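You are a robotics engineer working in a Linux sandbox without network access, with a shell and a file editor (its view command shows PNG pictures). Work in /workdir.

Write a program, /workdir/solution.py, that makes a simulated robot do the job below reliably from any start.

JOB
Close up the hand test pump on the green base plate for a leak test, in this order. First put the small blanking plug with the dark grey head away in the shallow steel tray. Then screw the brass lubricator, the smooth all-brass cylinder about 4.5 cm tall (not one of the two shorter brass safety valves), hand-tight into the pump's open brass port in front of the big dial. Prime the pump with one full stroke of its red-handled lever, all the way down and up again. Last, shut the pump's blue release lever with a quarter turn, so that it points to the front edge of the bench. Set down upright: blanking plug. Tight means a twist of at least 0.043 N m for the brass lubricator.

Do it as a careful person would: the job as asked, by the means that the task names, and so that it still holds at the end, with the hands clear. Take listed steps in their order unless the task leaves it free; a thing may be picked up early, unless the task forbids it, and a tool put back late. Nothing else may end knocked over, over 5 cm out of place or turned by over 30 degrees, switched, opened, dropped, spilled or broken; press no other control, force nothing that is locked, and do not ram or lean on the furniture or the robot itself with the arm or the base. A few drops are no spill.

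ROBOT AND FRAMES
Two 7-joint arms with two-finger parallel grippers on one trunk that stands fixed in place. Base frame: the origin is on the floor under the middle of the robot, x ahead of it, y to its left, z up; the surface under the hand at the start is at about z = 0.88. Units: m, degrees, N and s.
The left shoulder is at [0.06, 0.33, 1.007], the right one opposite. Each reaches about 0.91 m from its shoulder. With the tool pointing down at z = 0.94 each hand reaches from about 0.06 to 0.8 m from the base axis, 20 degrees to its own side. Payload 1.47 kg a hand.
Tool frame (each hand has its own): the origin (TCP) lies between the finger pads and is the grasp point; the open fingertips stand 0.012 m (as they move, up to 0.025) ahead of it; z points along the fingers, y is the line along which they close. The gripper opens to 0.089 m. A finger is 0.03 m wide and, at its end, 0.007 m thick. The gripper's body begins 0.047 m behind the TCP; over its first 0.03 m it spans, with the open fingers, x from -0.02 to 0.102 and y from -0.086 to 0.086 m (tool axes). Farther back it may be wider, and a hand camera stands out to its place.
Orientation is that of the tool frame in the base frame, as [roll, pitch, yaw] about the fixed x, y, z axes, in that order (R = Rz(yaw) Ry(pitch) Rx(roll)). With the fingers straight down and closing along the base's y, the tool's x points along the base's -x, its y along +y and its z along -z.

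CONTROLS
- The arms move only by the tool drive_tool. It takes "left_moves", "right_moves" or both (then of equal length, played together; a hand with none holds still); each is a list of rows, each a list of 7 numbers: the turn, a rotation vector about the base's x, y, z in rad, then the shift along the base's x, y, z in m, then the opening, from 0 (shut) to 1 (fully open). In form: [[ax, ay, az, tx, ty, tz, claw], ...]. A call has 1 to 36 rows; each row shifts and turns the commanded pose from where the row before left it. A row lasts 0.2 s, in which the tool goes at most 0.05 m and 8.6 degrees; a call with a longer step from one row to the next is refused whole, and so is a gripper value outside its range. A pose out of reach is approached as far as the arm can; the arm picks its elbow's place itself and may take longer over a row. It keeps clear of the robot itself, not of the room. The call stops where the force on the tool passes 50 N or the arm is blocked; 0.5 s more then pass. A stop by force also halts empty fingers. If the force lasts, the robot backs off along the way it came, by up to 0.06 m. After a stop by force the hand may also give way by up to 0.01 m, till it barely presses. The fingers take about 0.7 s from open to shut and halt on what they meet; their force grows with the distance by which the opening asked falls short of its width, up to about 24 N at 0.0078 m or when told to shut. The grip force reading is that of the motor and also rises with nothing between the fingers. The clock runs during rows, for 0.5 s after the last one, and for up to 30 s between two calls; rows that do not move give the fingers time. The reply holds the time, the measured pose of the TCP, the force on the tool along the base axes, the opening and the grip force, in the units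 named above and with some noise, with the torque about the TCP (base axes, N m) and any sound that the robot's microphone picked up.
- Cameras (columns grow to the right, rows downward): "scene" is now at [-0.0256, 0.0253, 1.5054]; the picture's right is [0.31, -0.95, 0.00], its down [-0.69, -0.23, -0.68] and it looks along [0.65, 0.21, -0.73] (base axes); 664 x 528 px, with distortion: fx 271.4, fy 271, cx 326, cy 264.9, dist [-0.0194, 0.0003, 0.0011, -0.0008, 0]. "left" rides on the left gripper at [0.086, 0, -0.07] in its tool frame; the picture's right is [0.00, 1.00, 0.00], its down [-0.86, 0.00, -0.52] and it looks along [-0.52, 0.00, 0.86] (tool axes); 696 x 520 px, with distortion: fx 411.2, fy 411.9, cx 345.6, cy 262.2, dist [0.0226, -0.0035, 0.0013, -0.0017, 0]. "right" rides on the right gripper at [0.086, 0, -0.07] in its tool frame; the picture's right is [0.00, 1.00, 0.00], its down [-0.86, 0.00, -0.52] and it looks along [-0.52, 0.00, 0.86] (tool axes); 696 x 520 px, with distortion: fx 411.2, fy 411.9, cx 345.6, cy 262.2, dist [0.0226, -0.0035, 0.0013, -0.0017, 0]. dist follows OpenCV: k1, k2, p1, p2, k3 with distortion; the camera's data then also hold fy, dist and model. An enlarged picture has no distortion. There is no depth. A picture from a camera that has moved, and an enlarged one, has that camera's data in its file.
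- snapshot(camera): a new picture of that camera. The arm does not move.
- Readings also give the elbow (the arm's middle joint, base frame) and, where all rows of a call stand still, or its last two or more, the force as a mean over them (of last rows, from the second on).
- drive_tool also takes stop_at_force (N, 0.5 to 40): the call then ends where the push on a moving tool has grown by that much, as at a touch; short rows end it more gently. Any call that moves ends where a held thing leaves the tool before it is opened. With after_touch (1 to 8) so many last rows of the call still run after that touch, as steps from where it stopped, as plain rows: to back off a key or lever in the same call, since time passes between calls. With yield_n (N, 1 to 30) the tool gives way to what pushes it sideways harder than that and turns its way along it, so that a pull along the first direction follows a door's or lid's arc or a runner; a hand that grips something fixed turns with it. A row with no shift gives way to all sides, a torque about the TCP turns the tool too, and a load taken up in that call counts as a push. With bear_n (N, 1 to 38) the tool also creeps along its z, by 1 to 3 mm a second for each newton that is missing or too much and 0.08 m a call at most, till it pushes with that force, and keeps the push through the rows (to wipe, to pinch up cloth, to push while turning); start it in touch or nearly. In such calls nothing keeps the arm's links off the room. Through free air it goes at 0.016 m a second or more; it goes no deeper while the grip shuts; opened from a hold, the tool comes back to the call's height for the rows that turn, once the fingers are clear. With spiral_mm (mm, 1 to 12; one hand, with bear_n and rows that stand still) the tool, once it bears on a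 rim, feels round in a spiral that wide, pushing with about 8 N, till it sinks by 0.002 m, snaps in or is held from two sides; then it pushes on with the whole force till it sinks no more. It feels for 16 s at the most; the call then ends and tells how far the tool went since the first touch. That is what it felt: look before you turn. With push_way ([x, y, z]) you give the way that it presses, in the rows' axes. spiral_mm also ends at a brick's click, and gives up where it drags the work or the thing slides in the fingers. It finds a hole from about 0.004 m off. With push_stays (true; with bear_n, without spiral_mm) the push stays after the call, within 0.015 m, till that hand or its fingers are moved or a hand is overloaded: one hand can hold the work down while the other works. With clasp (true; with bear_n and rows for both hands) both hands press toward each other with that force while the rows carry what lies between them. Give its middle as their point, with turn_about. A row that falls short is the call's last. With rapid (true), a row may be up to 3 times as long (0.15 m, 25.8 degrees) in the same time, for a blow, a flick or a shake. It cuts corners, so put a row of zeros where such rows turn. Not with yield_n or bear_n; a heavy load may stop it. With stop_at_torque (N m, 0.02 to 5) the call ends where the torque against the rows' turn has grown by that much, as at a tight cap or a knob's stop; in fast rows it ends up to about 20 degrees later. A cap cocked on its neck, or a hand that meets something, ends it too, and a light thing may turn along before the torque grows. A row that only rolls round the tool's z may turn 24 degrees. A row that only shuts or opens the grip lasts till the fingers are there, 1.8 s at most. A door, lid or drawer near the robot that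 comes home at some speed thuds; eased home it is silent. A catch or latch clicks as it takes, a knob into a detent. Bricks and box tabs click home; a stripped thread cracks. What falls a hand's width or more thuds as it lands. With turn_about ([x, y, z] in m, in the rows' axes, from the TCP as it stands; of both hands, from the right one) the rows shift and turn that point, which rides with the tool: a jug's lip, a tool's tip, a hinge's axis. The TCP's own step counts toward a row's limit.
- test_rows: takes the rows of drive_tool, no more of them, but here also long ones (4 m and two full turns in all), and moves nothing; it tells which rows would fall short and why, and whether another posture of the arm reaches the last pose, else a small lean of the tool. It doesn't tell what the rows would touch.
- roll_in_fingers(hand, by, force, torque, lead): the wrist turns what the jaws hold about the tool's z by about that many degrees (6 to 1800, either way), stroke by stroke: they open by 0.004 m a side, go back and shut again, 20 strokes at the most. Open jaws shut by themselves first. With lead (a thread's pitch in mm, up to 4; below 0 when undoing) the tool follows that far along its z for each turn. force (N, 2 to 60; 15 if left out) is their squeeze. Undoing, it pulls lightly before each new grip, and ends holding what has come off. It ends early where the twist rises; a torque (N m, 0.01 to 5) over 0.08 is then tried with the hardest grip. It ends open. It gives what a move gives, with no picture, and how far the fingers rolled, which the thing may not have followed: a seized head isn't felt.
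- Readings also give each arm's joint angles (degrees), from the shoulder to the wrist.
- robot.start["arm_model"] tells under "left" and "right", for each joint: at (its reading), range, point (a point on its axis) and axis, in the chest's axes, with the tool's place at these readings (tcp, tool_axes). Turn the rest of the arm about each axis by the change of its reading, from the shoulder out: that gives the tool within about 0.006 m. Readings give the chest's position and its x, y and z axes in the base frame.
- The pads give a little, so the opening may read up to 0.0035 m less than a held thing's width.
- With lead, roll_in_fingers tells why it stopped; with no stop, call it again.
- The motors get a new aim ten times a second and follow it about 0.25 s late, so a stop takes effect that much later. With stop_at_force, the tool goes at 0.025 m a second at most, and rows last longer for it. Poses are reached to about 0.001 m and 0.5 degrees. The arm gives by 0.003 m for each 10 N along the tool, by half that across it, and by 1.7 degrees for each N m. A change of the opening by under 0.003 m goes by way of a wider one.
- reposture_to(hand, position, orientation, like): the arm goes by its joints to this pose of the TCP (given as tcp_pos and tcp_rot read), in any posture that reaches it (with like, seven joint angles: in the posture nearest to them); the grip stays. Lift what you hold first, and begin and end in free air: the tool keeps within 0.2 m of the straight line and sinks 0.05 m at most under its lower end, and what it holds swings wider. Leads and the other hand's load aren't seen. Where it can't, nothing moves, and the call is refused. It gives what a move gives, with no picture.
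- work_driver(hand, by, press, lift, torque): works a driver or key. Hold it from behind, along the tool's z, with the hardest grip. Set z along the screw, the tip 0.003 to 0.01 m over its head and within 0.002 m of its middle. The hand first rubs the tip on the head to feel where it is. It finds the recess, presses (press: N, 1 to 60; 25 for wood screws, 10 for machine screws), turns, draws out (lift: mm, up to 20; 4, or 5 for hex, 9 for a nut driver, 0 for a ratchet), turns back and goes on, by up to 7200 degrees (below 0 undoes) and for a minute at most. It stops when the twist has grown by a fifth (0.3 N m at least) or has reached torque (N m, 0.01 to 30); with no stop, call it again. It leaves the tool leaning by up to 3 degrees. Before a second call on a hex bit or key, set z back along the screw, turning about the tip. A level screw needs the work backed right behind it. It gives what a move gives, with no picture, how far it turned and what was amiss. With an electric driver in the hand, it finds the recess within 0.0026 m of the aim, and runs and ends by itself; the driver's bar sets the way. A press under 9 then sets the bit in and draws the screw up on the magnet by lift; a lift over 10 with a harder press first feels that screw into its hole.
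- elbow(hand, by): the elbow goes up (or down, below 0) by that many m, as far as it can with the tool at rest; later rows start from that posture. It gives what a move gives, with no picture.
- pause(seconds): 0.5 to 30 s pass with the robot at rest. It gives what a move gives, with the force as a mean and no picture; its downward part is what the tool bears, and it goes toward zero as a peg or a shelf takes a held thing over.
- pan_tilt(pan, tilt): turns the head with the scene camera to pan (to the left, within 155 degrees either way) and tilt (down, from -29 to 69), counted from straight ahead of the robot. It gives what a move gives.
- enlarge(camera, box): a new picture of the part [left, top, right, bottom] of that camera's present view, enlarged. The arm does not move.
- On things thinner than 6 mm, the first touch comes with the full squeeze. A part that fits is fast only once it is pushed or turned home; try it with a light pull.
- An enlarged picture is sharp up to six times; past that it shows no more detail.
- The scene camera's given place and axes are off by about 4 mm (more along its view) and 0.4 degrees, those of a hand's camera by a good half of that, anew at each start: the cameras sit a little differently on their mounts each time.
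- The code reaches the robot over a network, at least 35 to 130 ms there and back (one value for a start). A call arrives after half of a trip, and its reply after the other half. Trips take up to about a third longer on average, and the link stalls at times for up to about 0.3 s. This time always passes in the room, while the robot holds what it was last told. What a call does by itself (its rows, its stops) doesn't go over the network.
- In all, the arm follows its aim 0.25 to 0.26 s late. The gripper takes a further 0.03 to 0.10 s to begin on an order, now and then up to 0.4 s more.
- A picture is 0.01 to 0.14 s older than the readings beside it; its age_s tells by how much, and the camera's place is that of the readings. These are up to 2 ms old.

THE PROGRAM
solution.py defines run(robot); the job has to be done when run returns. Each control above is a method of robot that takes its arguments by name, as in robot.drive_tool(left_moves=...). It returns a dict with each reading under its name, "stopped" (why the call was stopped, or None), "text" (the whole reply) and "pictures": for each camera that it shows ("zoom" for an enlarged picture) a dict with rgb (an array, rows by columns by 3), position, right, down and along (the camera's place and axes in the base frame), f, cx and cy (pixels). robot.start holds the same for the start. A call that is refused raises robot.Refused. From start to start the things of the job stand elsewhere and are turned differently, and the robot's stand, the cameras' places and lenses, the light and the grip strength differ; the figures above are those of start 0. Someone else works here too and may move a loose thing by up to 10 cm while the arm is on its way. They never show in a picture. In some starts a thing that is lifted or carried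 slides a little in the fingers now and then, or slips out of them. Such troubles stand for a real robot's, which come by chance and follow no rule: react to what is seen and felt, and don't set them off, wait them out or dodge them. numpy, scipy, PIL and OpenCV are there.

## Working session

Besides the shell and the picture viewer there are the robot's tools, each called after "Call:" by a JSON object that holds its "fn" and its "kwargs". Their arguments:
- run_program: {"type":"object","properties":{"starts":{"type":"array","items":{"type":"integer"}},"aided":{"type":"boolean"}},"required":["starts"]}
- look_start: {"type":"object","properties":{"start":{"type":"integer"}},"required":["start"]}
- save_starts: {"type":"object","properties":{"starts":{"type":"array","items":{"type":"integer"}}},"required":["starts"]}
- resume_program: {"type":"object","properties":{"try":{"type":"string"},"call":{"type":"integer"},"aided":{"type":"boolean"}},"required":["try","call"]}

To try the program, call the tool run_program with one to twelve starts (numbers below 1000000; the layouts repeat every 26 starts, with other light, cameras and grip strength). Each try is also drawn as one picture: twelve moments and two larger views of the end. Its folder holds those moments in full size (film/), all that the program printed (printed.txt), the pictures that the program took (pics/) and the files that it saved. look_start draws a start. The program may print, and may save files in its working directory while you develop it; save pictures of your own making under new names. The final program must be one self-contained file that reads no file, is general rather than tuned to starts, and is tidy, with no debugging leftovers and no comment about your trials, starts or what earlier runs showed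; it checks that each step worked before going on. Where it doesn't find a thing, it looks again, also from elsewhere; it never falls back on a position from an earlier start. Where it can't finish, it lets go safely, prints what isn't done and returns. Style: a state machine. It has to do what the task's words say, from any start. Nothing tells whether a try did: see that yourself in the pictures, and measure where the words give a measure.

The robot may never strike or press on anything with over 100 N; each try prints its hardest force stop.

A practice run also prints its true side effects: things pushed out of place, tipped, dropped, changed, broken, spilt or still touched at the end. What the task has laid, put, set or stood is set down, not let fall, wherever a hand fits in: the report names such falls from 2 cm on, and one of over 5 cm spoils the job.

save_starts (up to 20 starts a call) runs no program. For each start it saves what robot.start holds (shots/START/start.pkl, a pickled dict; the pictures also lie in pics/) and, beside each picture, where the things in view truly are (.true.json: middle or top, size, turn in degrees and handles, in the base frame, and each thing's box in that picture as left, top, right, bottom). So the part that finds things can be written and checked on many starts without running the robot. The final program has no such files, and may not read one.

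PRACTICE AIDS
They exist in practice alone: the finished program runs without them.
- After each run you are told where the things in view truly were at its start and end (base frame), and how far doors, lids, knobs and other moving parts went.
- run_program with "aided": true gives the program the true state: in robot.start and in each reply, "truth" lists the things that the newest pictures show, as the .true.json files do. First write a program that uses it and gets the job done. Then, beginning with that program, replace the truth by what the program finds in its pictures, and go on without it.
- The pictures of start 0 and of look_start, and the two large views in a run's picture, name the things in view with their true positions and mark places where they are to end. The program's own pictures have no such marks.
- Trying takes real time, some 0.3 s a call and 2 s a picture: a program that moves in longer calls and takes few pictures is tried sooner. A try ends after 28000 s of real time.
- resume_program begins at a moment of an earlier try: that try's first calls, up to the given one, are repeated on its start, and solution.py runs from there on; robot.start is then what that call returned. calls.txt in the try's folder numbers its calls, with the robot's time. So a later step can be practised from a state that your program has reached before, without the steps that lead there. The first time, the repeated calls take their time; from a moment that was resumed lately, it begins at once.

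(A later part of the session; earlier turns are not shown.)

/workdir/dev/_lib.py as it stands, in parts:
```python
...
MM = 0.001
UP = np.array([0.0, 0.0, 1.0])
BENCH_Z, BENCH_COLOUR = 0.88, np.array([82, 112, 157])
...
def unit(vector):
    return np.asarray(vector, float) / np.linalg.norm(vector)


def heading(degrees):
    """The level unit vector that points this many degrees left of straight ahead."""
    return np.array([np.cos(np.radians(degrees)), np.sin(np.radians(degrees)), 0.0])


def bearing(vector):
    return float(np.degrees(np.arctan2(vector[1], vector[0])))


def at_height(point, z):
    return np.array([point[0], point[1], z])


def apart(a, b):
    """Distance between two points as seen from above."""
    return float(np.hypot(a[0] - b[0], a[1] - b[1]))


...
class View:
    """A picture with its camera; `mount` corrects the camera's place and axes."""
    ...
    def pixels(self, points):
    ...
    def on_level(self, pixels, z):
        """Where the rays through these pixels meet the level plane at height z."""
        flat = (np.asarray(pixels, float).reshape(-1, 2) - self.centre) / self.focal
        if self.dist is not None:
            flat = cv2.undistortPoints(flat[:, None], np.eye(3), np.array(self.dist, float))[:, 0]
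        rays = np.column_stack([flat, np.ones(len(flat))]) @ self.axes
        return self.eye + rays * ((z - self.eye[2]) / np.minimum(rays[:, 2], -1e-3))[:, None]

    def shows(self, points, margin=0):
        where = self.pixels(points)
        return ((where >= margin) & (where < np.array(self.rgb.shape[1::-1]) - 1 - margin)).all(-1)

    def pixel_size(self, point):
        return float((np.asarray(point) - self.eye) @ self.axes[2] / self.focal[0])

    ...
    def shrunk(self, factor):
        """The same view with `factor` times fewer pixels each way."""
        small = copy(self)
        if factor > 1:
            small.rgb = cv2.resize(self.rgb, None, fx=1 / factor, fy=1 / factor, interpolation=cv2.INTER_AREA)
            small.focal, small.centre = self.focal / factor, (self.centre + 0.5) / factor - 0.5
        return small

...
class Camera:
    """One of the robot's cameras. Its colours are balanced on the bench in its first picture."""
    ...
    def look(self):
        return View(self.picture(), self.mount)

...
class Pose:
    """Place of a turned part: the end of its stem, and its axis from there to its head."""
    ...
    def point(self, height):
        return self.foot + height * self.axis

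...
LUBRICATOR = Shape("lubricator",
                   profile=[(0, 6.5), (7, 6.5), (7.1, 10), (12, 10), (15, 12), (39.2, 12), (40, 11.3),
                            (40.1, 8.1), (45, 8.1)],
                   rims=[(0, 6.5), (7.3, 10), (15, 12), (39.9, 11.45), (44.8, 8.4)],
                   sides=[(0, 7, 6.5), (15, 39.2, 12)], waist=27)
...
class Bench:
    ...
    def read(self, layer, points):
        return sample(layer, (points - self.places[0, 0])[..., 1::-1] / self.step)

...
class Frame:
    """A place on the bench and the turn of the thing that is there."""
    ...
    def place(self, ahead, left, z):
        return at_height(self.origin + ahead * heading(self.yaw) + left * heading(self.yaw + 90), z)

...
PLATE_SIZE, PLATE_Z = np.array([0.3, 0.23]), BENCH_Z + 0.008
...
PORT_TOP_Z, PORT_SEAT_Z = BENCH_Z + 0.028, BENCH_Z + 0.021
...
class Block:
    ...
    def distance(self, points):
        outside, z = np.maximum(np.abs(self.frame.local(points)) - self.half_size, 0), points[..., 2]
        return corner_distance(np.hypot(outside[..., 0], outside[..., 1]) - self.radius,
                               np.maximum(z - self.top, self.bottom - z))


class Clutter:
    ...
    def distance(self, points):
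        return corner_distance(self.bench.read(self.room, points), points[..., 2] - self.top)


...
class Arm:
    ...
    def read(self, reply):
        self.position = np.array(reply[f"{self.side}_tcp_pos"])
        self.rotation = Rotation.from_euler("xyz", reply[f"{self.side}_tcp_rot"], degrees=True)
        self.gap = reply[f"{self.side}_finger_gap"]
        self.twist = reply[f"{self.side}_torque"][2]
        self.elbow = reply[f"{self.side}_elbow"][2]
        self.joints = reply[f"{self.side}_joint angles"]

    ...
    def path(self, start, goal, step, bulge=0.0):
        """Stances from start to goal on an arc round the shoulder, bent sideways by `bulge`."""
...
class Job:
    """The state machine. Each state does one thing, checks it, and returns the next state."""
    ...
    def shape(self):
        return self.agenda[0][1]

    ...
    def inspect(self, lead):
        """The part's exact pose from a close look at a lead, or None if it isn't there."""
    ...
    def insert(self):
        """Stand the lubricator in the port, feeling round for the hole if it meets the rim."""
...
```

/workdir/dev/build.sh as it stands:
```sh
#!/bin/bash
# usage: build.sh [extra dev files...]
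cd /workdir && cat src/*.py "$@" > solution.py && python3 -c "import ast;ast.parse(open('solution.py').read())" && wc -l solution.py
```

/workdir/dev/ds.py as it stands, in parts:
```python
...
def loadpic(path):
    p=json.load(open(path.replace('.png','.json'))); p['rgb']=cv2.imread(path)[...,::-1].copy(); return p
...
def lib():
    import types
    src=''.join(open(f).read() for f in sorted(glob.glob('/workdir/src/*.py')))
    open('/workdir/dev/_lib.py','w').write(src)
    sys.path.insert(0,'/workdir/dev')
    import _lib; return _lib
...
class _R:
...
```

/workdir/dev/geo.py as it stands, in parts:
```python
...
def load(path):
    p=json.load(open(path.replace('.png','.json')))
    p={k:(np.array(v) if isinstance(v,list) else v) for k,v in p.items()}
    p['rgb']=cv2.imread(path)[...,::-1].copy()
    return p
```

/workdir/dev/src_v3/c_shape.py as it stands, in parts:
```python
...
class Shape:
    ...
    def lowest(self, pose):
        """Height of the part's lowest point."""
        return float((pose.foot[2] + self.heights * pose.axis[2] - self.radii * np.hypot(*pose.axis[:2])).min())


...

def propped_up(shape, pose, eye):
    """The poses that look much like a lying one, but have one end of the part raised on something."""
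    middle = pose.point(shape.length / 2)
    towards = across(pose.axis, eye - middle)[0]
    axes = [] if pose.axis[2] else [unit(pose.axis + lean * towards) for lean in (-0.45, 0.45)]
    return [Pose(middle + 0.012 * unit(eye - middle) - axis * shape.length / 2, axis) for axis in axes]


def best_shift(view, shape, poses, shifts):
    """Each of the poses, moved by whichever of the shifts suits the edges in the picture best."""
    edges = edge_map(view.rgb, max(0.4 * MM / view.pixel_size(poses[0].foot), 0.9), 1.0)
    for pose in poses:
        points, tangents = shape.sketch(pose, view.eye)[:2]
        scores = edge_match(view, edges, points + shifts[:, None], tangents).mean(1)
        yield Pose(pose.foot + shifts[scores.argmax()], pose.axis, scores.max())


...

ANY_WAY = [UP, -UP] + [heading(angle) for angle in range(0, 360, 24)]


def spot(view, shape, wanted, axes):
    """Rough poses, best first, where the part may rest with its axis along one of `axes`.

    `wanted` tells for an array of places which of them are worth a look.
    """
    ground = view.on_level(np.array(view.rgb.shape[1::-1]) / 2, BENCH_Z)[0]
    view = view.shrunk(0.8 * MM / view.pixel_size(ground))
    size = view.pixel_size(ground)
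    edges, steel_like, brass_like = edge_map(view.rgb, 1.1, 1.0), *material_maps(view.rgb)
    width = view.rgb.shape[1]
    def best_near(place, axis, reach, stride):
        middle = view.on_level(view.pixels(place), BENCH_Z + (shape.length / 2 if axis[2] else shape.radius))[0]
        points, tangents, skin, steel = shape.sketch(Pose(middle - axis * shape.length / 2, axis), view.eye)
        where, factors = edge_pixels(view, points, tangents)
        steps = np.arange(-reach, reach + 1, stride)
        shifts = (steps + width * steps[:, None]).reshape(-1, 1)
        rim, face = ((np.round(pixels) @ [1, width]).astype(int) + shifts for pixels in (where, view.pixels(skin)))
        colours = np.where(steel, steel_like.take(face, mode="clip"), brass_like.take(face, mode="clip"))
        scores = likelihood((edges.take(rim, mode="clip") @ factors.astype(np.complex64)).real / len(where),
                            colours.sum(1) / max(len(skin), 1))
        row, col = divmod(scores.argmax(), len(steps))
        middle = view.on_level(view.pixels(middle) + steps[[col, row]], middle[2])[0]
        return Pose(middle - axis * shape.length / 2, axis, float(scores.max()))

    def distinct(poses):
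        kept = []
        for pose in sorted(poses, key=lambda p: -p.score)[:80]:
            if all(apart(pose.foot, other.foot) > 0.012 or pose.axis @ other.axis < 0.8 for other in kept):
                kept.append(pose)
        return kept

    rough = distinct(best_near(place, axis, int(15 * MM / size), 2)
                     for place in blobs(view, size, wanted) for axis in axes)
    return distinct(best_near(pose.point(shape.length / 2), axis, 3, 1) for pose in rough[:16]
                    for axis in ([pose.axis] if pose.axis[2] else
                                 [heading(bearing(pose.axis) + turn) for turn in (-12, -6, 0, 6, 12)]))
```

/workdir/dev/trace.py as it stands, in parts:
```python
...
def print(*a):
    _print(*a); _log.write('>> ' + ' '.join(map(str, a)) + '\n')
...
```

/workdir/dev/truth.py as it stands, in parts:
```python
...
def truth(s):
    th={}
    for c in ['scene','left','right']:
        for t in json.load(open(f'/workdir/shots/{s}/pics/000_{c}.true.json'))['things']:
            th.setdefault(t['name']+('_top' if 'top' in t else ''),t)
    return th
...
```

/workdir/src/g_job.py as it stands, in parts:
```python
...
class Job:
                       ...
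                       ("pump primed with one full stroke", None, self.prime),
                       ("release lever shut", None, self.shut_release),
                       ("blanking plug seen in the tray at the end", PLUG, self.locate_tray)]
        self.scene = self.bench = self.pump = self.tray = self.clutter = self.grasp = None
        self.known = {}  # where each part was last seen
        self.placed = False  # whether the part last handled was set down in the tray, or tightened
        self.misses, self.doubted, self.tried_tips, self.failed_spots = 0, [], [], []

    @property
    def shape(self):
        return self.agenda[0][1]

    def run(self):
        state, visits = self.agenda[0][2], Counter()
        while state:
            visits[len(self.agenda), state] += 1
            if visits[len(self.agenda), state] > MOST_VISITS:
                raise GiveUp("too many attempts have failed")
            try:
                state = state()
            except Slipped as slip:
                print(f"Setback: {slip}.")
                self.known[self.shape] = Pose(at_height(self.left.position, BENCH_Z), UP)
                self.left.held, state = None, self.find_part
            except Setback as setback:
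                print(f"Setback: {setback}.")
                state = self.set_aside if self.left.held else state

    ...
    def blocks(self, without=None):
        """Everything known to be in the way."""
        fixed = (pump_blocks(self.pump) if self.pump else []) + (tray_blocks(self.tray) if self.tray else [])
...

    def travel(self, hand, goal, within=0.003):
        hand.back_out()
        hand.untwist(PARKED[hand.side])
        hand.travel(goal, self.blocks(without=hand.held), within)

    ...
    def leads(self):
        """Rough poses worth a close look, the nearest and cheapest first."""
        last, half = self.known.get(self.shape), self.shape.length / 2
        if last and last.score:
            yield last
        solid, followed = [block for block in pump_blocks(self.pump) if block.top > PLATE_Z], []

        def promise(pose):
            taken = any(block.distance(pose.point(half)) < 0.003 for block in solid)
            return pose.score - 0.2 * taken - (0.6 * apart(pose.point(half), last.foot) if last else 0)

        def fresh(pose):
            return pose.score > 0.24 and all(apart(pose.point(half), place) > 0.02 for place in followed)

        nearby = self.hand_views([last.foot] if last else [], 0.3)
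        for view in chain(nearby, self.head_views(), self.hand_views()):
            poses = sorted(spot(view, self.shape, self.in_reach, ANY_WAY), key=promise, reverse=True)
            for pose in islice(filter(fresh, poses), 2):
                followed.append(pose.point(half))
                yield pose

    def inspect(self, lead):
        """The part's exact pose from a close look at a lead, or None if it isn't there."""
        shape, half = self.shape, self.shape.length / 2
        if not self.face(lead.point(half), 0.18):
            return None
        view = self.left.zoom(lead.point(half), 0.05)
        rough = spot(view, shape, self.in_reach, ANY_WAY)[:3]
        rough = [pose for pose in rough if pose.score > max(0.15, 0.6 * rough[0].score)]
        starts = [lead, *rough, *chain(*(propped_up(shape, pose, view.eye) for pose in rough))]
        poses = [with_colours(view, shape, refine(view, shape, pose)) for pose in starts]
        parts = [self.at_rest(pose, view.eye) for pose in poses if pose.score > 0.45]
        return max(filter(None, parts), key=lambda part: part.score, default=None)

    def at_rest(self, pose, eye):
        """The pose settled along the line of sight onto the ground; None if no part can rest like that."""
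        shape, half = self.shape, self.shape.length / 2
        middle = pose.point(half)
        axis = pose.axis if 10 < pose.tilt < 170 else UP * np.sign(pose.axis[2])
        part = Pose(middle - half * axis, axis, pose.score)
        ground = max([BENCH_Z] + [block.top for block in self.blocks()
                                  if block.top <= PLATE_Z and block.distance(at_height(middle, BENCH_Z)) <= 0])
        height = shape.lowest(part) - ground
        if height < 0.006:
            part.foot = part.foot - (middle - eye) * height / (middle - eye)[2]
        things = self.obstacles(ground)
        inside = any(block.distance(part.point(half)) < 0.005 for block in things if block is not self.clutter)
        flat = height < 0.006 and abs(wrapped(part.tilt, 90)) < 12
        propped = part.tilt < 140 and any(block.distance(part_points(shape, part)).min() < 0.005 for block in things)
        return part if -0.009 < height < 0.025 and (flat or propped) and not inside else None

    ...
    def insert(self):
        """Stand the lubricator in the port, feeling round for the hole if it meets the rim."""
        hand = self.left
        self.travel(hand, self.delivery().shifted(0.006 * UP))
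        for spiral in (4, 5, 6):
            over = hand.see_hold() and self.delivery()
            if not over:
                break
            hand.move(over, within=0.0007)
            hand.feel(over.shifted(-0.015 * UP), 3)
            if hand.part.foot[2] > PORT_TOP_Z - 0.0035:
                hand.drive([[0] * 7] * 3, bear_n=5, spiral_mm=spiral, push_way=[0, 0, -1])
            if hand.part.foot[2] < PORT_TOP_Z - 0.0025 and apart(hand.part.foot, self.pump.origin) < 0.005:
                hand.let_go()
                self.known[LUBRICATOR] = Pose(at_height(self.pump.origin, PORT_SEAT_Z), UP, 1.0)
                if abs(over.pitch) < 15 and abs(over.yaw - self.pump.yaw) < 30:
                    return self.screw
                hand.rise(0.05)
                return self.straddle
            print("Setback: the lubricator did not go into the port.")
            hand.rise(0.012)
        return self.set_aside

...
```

View /workdir/view/m.png

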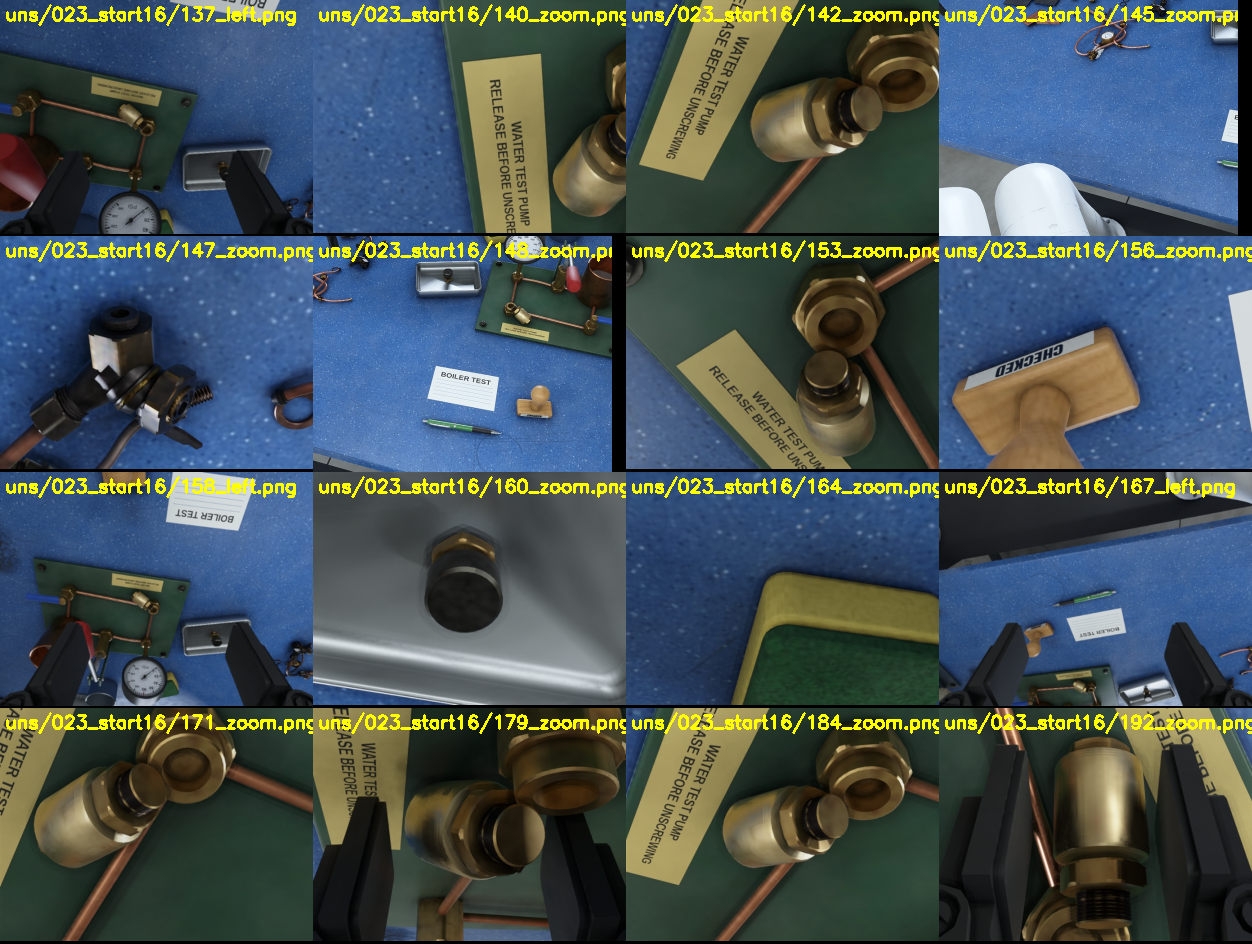

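```bash
cd /workdir && cat > dev/mkset.py <<'EOF'
import sys,glob,re,ast,pickle,numpy as np
sys.path.insert(0,'dev'); from ds import *
import ds
L=lib()
out=[]
for d in sys.argv[1:]:
    tr=open(d+'/trace.txt').read().split('\n')
    mount=next((np.array(ast.literal_eval(l.split('->')[1])) for l in tr if 'fit_mount -> [' in l),np.zeros(6))
    zooms=sorted(glob.glob(d+'/pics/*_zoom.png')); k=-1; truth={}; jobs=[]; state=''; port=None; tray=None; shape='blanking plug'
    for i,l in enumerate(tr):
        if l.startswith('=='): state=l.split()[1]
        if 'Done: blanking' in l: shape='brass lubricator'
        if 'Done: lubri' in l: shape='blanking plug'
        m=re.search(r'refine -> Pose\((\[.*?\])',l)
        if m and state=='locate_port': port=np.array(ast.literal_eval(m[1]))
        m=re.search(r'find_tray -> Frame\((\[.*?\]) y(\S+)',l)
        if m and state=='locate_tray': tray=(np.array(ast.literal_eval(m[1])),float(m[2]))
        m=re.search(r'TRUTH (blanking plug|brass lubricator) \((\[.*?\]), (\w+)',l)
        if m:
            truth[m[1]]=(np.array(ast.literal_eval(m[2])),m[3])
            if jobs and jobs[-1]['i']>=i-3: jobs[-1]['truth'].update(truth)
        if re.match(r'\s+#\d+ enlarge',l):
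            k+=1
            if "'left'" in l and state=='find_part': jobs.append(dict(f=zooms[k],truth=dict(truth),i=i,port=port,tray=tray,shape=shape,mount=mount))
    first=sorted(glob.glob(d+'/pics/*_left.png'))[0]
    cam=L.Camera(ds._R({'pictures':{'left':loadpic(first)}}),'left')
    seen=[]
    for j in jobs:
        p=loadpic(j['f']); key=np.r_[p['position'],np.array(p['along'])*0.1]
        if any(np.abs(key-s).max()<0.004 for s in seen) or j['shape'] not in j['truth']: continue
        seen.append(key); j['gain']=cam.gain
        v=L.View(p,mount); T,tilt=j['truth'][j['shape']]
        j['visible']=bool(v.shows(T,int(0.016/v.pixel_size(T)))) and v.pixel_size(T)>0
        j['T'],j['tilt']=T,tilt
        if j['visible'] and tilt=='0' and np.random.rand()>0.25: continue
        out.append(j)
print(len(out),sum(j['visible'] for j in out),sorted(j['tilt'] for j in out if j['visible']))
pickle.dump(out,open('dev/set.pkl','wb'))
EOF
python3 dev/mkset.py runs/021_* runs/022_* runs/023_start1[2-6] runs/017_* 
cat > dev/t_insp.py <<'EOF'
import sys,pickle,numpy as np,time
sys.path.insert(0,'dev'); from ds import *
import _lib as L
S=pickle.load(open('dev/set.pkl','rb'))[int(sys.argv[1])::2]
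ok=n=bad=0; t0=time.time()
for j in S:
    p=loadpic(j['f']); p['rgb']=np.minimum(p['rgb']*j['gain'],255); v=L.View(p,j['mount'])
    job=L.Job.__new__(L.Job); sh=L.PLUG if 'plug' in j['shape'] else L.LUBRICATOR
    job.agenda=[('',sh,None)]; job.pump=L.Frame(L.at_height(j['port'],L.PORT_TOP_Z),0); job.tray=L.Frame(*j['tray']); job.known={}; job.clutter=None
    job.face=lambda *a:True; job.in_reach=lambda P:np.ones(len(P),bool)
    job.left=type('H',(),{'zoom':lambda s,*a:v})()
    c=v.on_level(np.array(v.rgb.shape[1::-1])/2,0.9)[0]
    r=job.inspect(L.Pose(c-sh.length/2*L.UP,L.UP))
    err=r and np.linalg.norm(r.point(sh.length/2)-j['T'])
    good=bool(r) and err<0.005 and abs(r.tilt-float(j['tilt']))<8
    n+=j['visible']; ok+=good and j['visible']; bad+=bool(r) and not good
    if (j['visible'] and not good) or (r and not good): print(j['f'][5:],j['shape'][:5],j['T'],j['tilt'],'vis',j['visible'],r and 'got t%.0f s%.2f err %.1f'%(r.tilt,r.score,err*1000),flush=True)
print('found',ok,'of',n,'wrong',bad,'%.1fs each'%((time.time()-t0)/len(S)))
EOF
cat > dev/t_insp.sh <<'EOF'
cd /workdir; python3 -c "import sys; sys.path.insert(0,'dev'); import ds; ds.lib()"
export OMP_NUM_THREADS=1 OPENBLAS_NUM_THREADS=1
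python3 dev/t_insp.py 0 > /tmp/a.txt 2>&1 & python3 dev/t_insp.py 1 > /tmp/b.txt 2>&1; wait; cat /tmp/a.txt /tmp/b.txt | sort
EOF
timeout 520 bash dev/t_insp.sh
```

```text
190 97 ['0', '0', '0', '0', '0', '0', '0', '0', '0', '0', '0', '0', '0', '0', '0', '0', '0', '0', '0', '0', '0', '0', '0', '1', '1', '1', '1', '1', '1', '1', '1', '1', '114', '114', '114', '114', '115', '115', '115', '115', '180', '180', '180', '90', '90', '90', '90', '90', '90', '90', '90', '90', '90', '90', '90', '90', '90', '90', '90', '90', '90', '90', '90', '90', '90', '90', '90', '90', '90', '90', '90', '90', '90', '90', '90', '90', '90', '90', '90', '90', '90', '90', '90', '90', '90', '90', '90', '90', '90', '90', '90', '90', '90', '90', '90', '90', '91']
021_start2/pics/134_zoom.png brass [ 0.669 -0.028  0.9  ] 90 vis True None
021_start4/pics/119_zoom.png brass [0.595 0.015 0.925] 0 vis True None
022_start2/pics/380_zoom.png brass [0.621 0.029 0.906] 114 vis True None
023_start16/pics/142_zoom.png brass [ 0.528 -0.009  0.906] 115 vis True None
023_start16/pics/153_zoom.png brass [ 0.528 -0.009  0.906] 115 vis True None
023_start16/pics/184_zoom.png brass [ 0.528 -0.009  0.906] 115 vis True None
found 43 of 46 wrong 0 2.7s each
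found 48 of 51 wrong 0 2.6s each
```

```bash
cd /workdir && python3 - <<'EOF'
def sub(p,old,new,n=1):
    s=open(p).read(); assert s.count(old)==n,(p,old,s.count(old)); open(p,'w').write(s.replace(old,new))
p='src/c_shape.py'
s=open(p).read()
a=s.index('def propped_up'); b=s.index('def best_shift'); s=s[:a]+s[b:]; open(p,'w').write(s)
sub(p,'''ANY_WAY = [UP, -UP] + [heading(angle) for angle in range(0, 360, 24)]


def spot(view, shape, wanted, axes):
    """Rough poses, best first, where the part may rest with its axis along one of `axes`.

    `wanted` tells for an array of places which of them are worth a look.
    """
    ground = view.on_level(np.array(view.rgb.shape[1::-1]) / 2, BENCH_Z)[0]
    view = view.shrunk(0.8 * MM / view.pixel_size(ground))
    size = view.pixel_size(ground)
''','''UNAIDED = [UP, -UP] + [heading(angle) for angle in range(0, 360, 24)]
PROPPED = [unit(heading(angle) + slope * UP) for angle in range(0, 360, 24) for slope in (-0.45, 0.45)]


def spot(view, shape, wanted, axes, ground=BENCH_Z):
    """Rough poses, best first, where the part may rest on the ground with its axis along one of `axes`.

    `wanted` tells for an array of places which of them are worth a look.
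    """
    centre = view.on_level(np.array(view.rgb.shape[1::-1]) / 2, ground)[0]
    view = view.shrunk(0.8 * MM / view.pixel_size(centre))
    size = view.pixel_size(centre)
''')
sub(p,'''        middle = view.on_level(view.pixels(place), BENCH_Z + (shape.length / 2 if axis[2] else shape.radius))[0]
''','''        middle = view.on_level(view.pixels(place), ground - shape.lowest(Pose(-axis * shape.length / 2, axis)))[0]
''')
sub(p,'''    return distinct(best_near(pose.point(shape.length / 2), axis, 3, 1) for pose in rough[:16]
                    for axis in ([pose.axis] if pose.axis[2] else
                                 [heading(bearing(pose.axis) + turn) for turn in (-12, -6, 0, 6, 12)]))
''','''    turns = Rotation.from_rotvec(np.outer([-12, -6, 0, 6, 12], UP), degrees=True)
    return distinct(best_near(pose.point(shape.length / 2), axis, 3, 1)
                    for pose in rough[:16] for axis in np.unique(turns.apply(pose.axis).round(6), axis=0))
''')
sub(p,'pose.axis @ other.axis < 0.8','pose.axis @ other.axis < 0.93')
s=open(p).read().replace('UNAIDED','LEVEL'); open(p,'w').write(s)
p='src/g_job.py'
sub(p,'''        rough = spot(view, shape, self.in_reach, ANY_WAY)[:3]
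        rough = [pose for pose in rough if pose.score > max(0.15, 0.6 * rough[0].score)]
        starts = [lead, *rough, *chain(*(propped_up(shape, pose, view.eye) for pose in rough))]
''','''        rough = spot(view, shape, self.in_reach, LEVEL + PROPPED, self.ground(lead.point(half)))[:6]
        starts = [lead] + [pose for pose in rough if pose.score > max(0.15, 0.6 * rough[0].score)]
''')
sub(p,'self.in_reach, ANY_WAY), key','self.in_reach, LEVEL), key')
sub(p,'''        ground = max([BENCH_Z] + [block.top for block in self.blocks()
                                  if block.top <= PLATE_Z and block.distance(at_height(middle, BENCH_Z)) <= 0])
''','''        ground = self.ground(middle)
''')
sub(p,'''    def travel(self, hand, goal, within=0.003):''','''    def ground(self, place):
        """Height of the bench, the tray's floor or the pump's plate, whichever is at this place."""
        return max([BENCH_Z] + [block.top for block in self.blocks()
                                if block.top <= PLATE_Z and block.distance(at_height(place, BENCH_Z)) <= 0])

    def travel(self, hand, goal, within=0.003):''')
EOF
timeout 570 bash dev/t_insp.sh
```

```text
021_start2/pics/134_zoom.png brass [ 0.669 -0.028  0.9  ] 90 vis True None
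021_start4/pics/119_zoom.png brass [0.595 0.015 0.925] 0 vis True None
found 45 of 46 wrong 0 3.0s each
found 50 of 51 wrong 0 2.7s each
```

```bash
cd /workdir && python3 - <<'EOF'
def sub(p,old,new,n=1):
    s=open(p).read(); assert s.count(old)==n,(p,old,s.count(old)); open(p,'w').write(s.replace(old,new))
p='src/g_job.py'
sub(p,'''            yield last
''','''            yield last
        elif last and self.shape is LUBRICATOR and apart(last.foot, self.pump.origin) < 0.03:
            yield self.seated
''')
sub(p,'''                self.known[LUBRICATOR] = Pose(at_height(self.pump.origin, PORT_SEAT_Z), UP, 1.0)
''','''                self.known[LUBRICATOR] = self.seated
''')
sub(p,'''    def run(self):
        state''','''    @property
    def seated(self):
        """The lubricator's pose in the port."""
        return Pose(at_height(self.pump.origin, PORT_SEAT_Z + MM), UP, 1.0)

    def run(self):
        state''')
EOF
rm -rf dev/src_v3; cp -r src dev/src_v3; dev/build.sh dev/trace.py
```

```text
1754 solution.py
```

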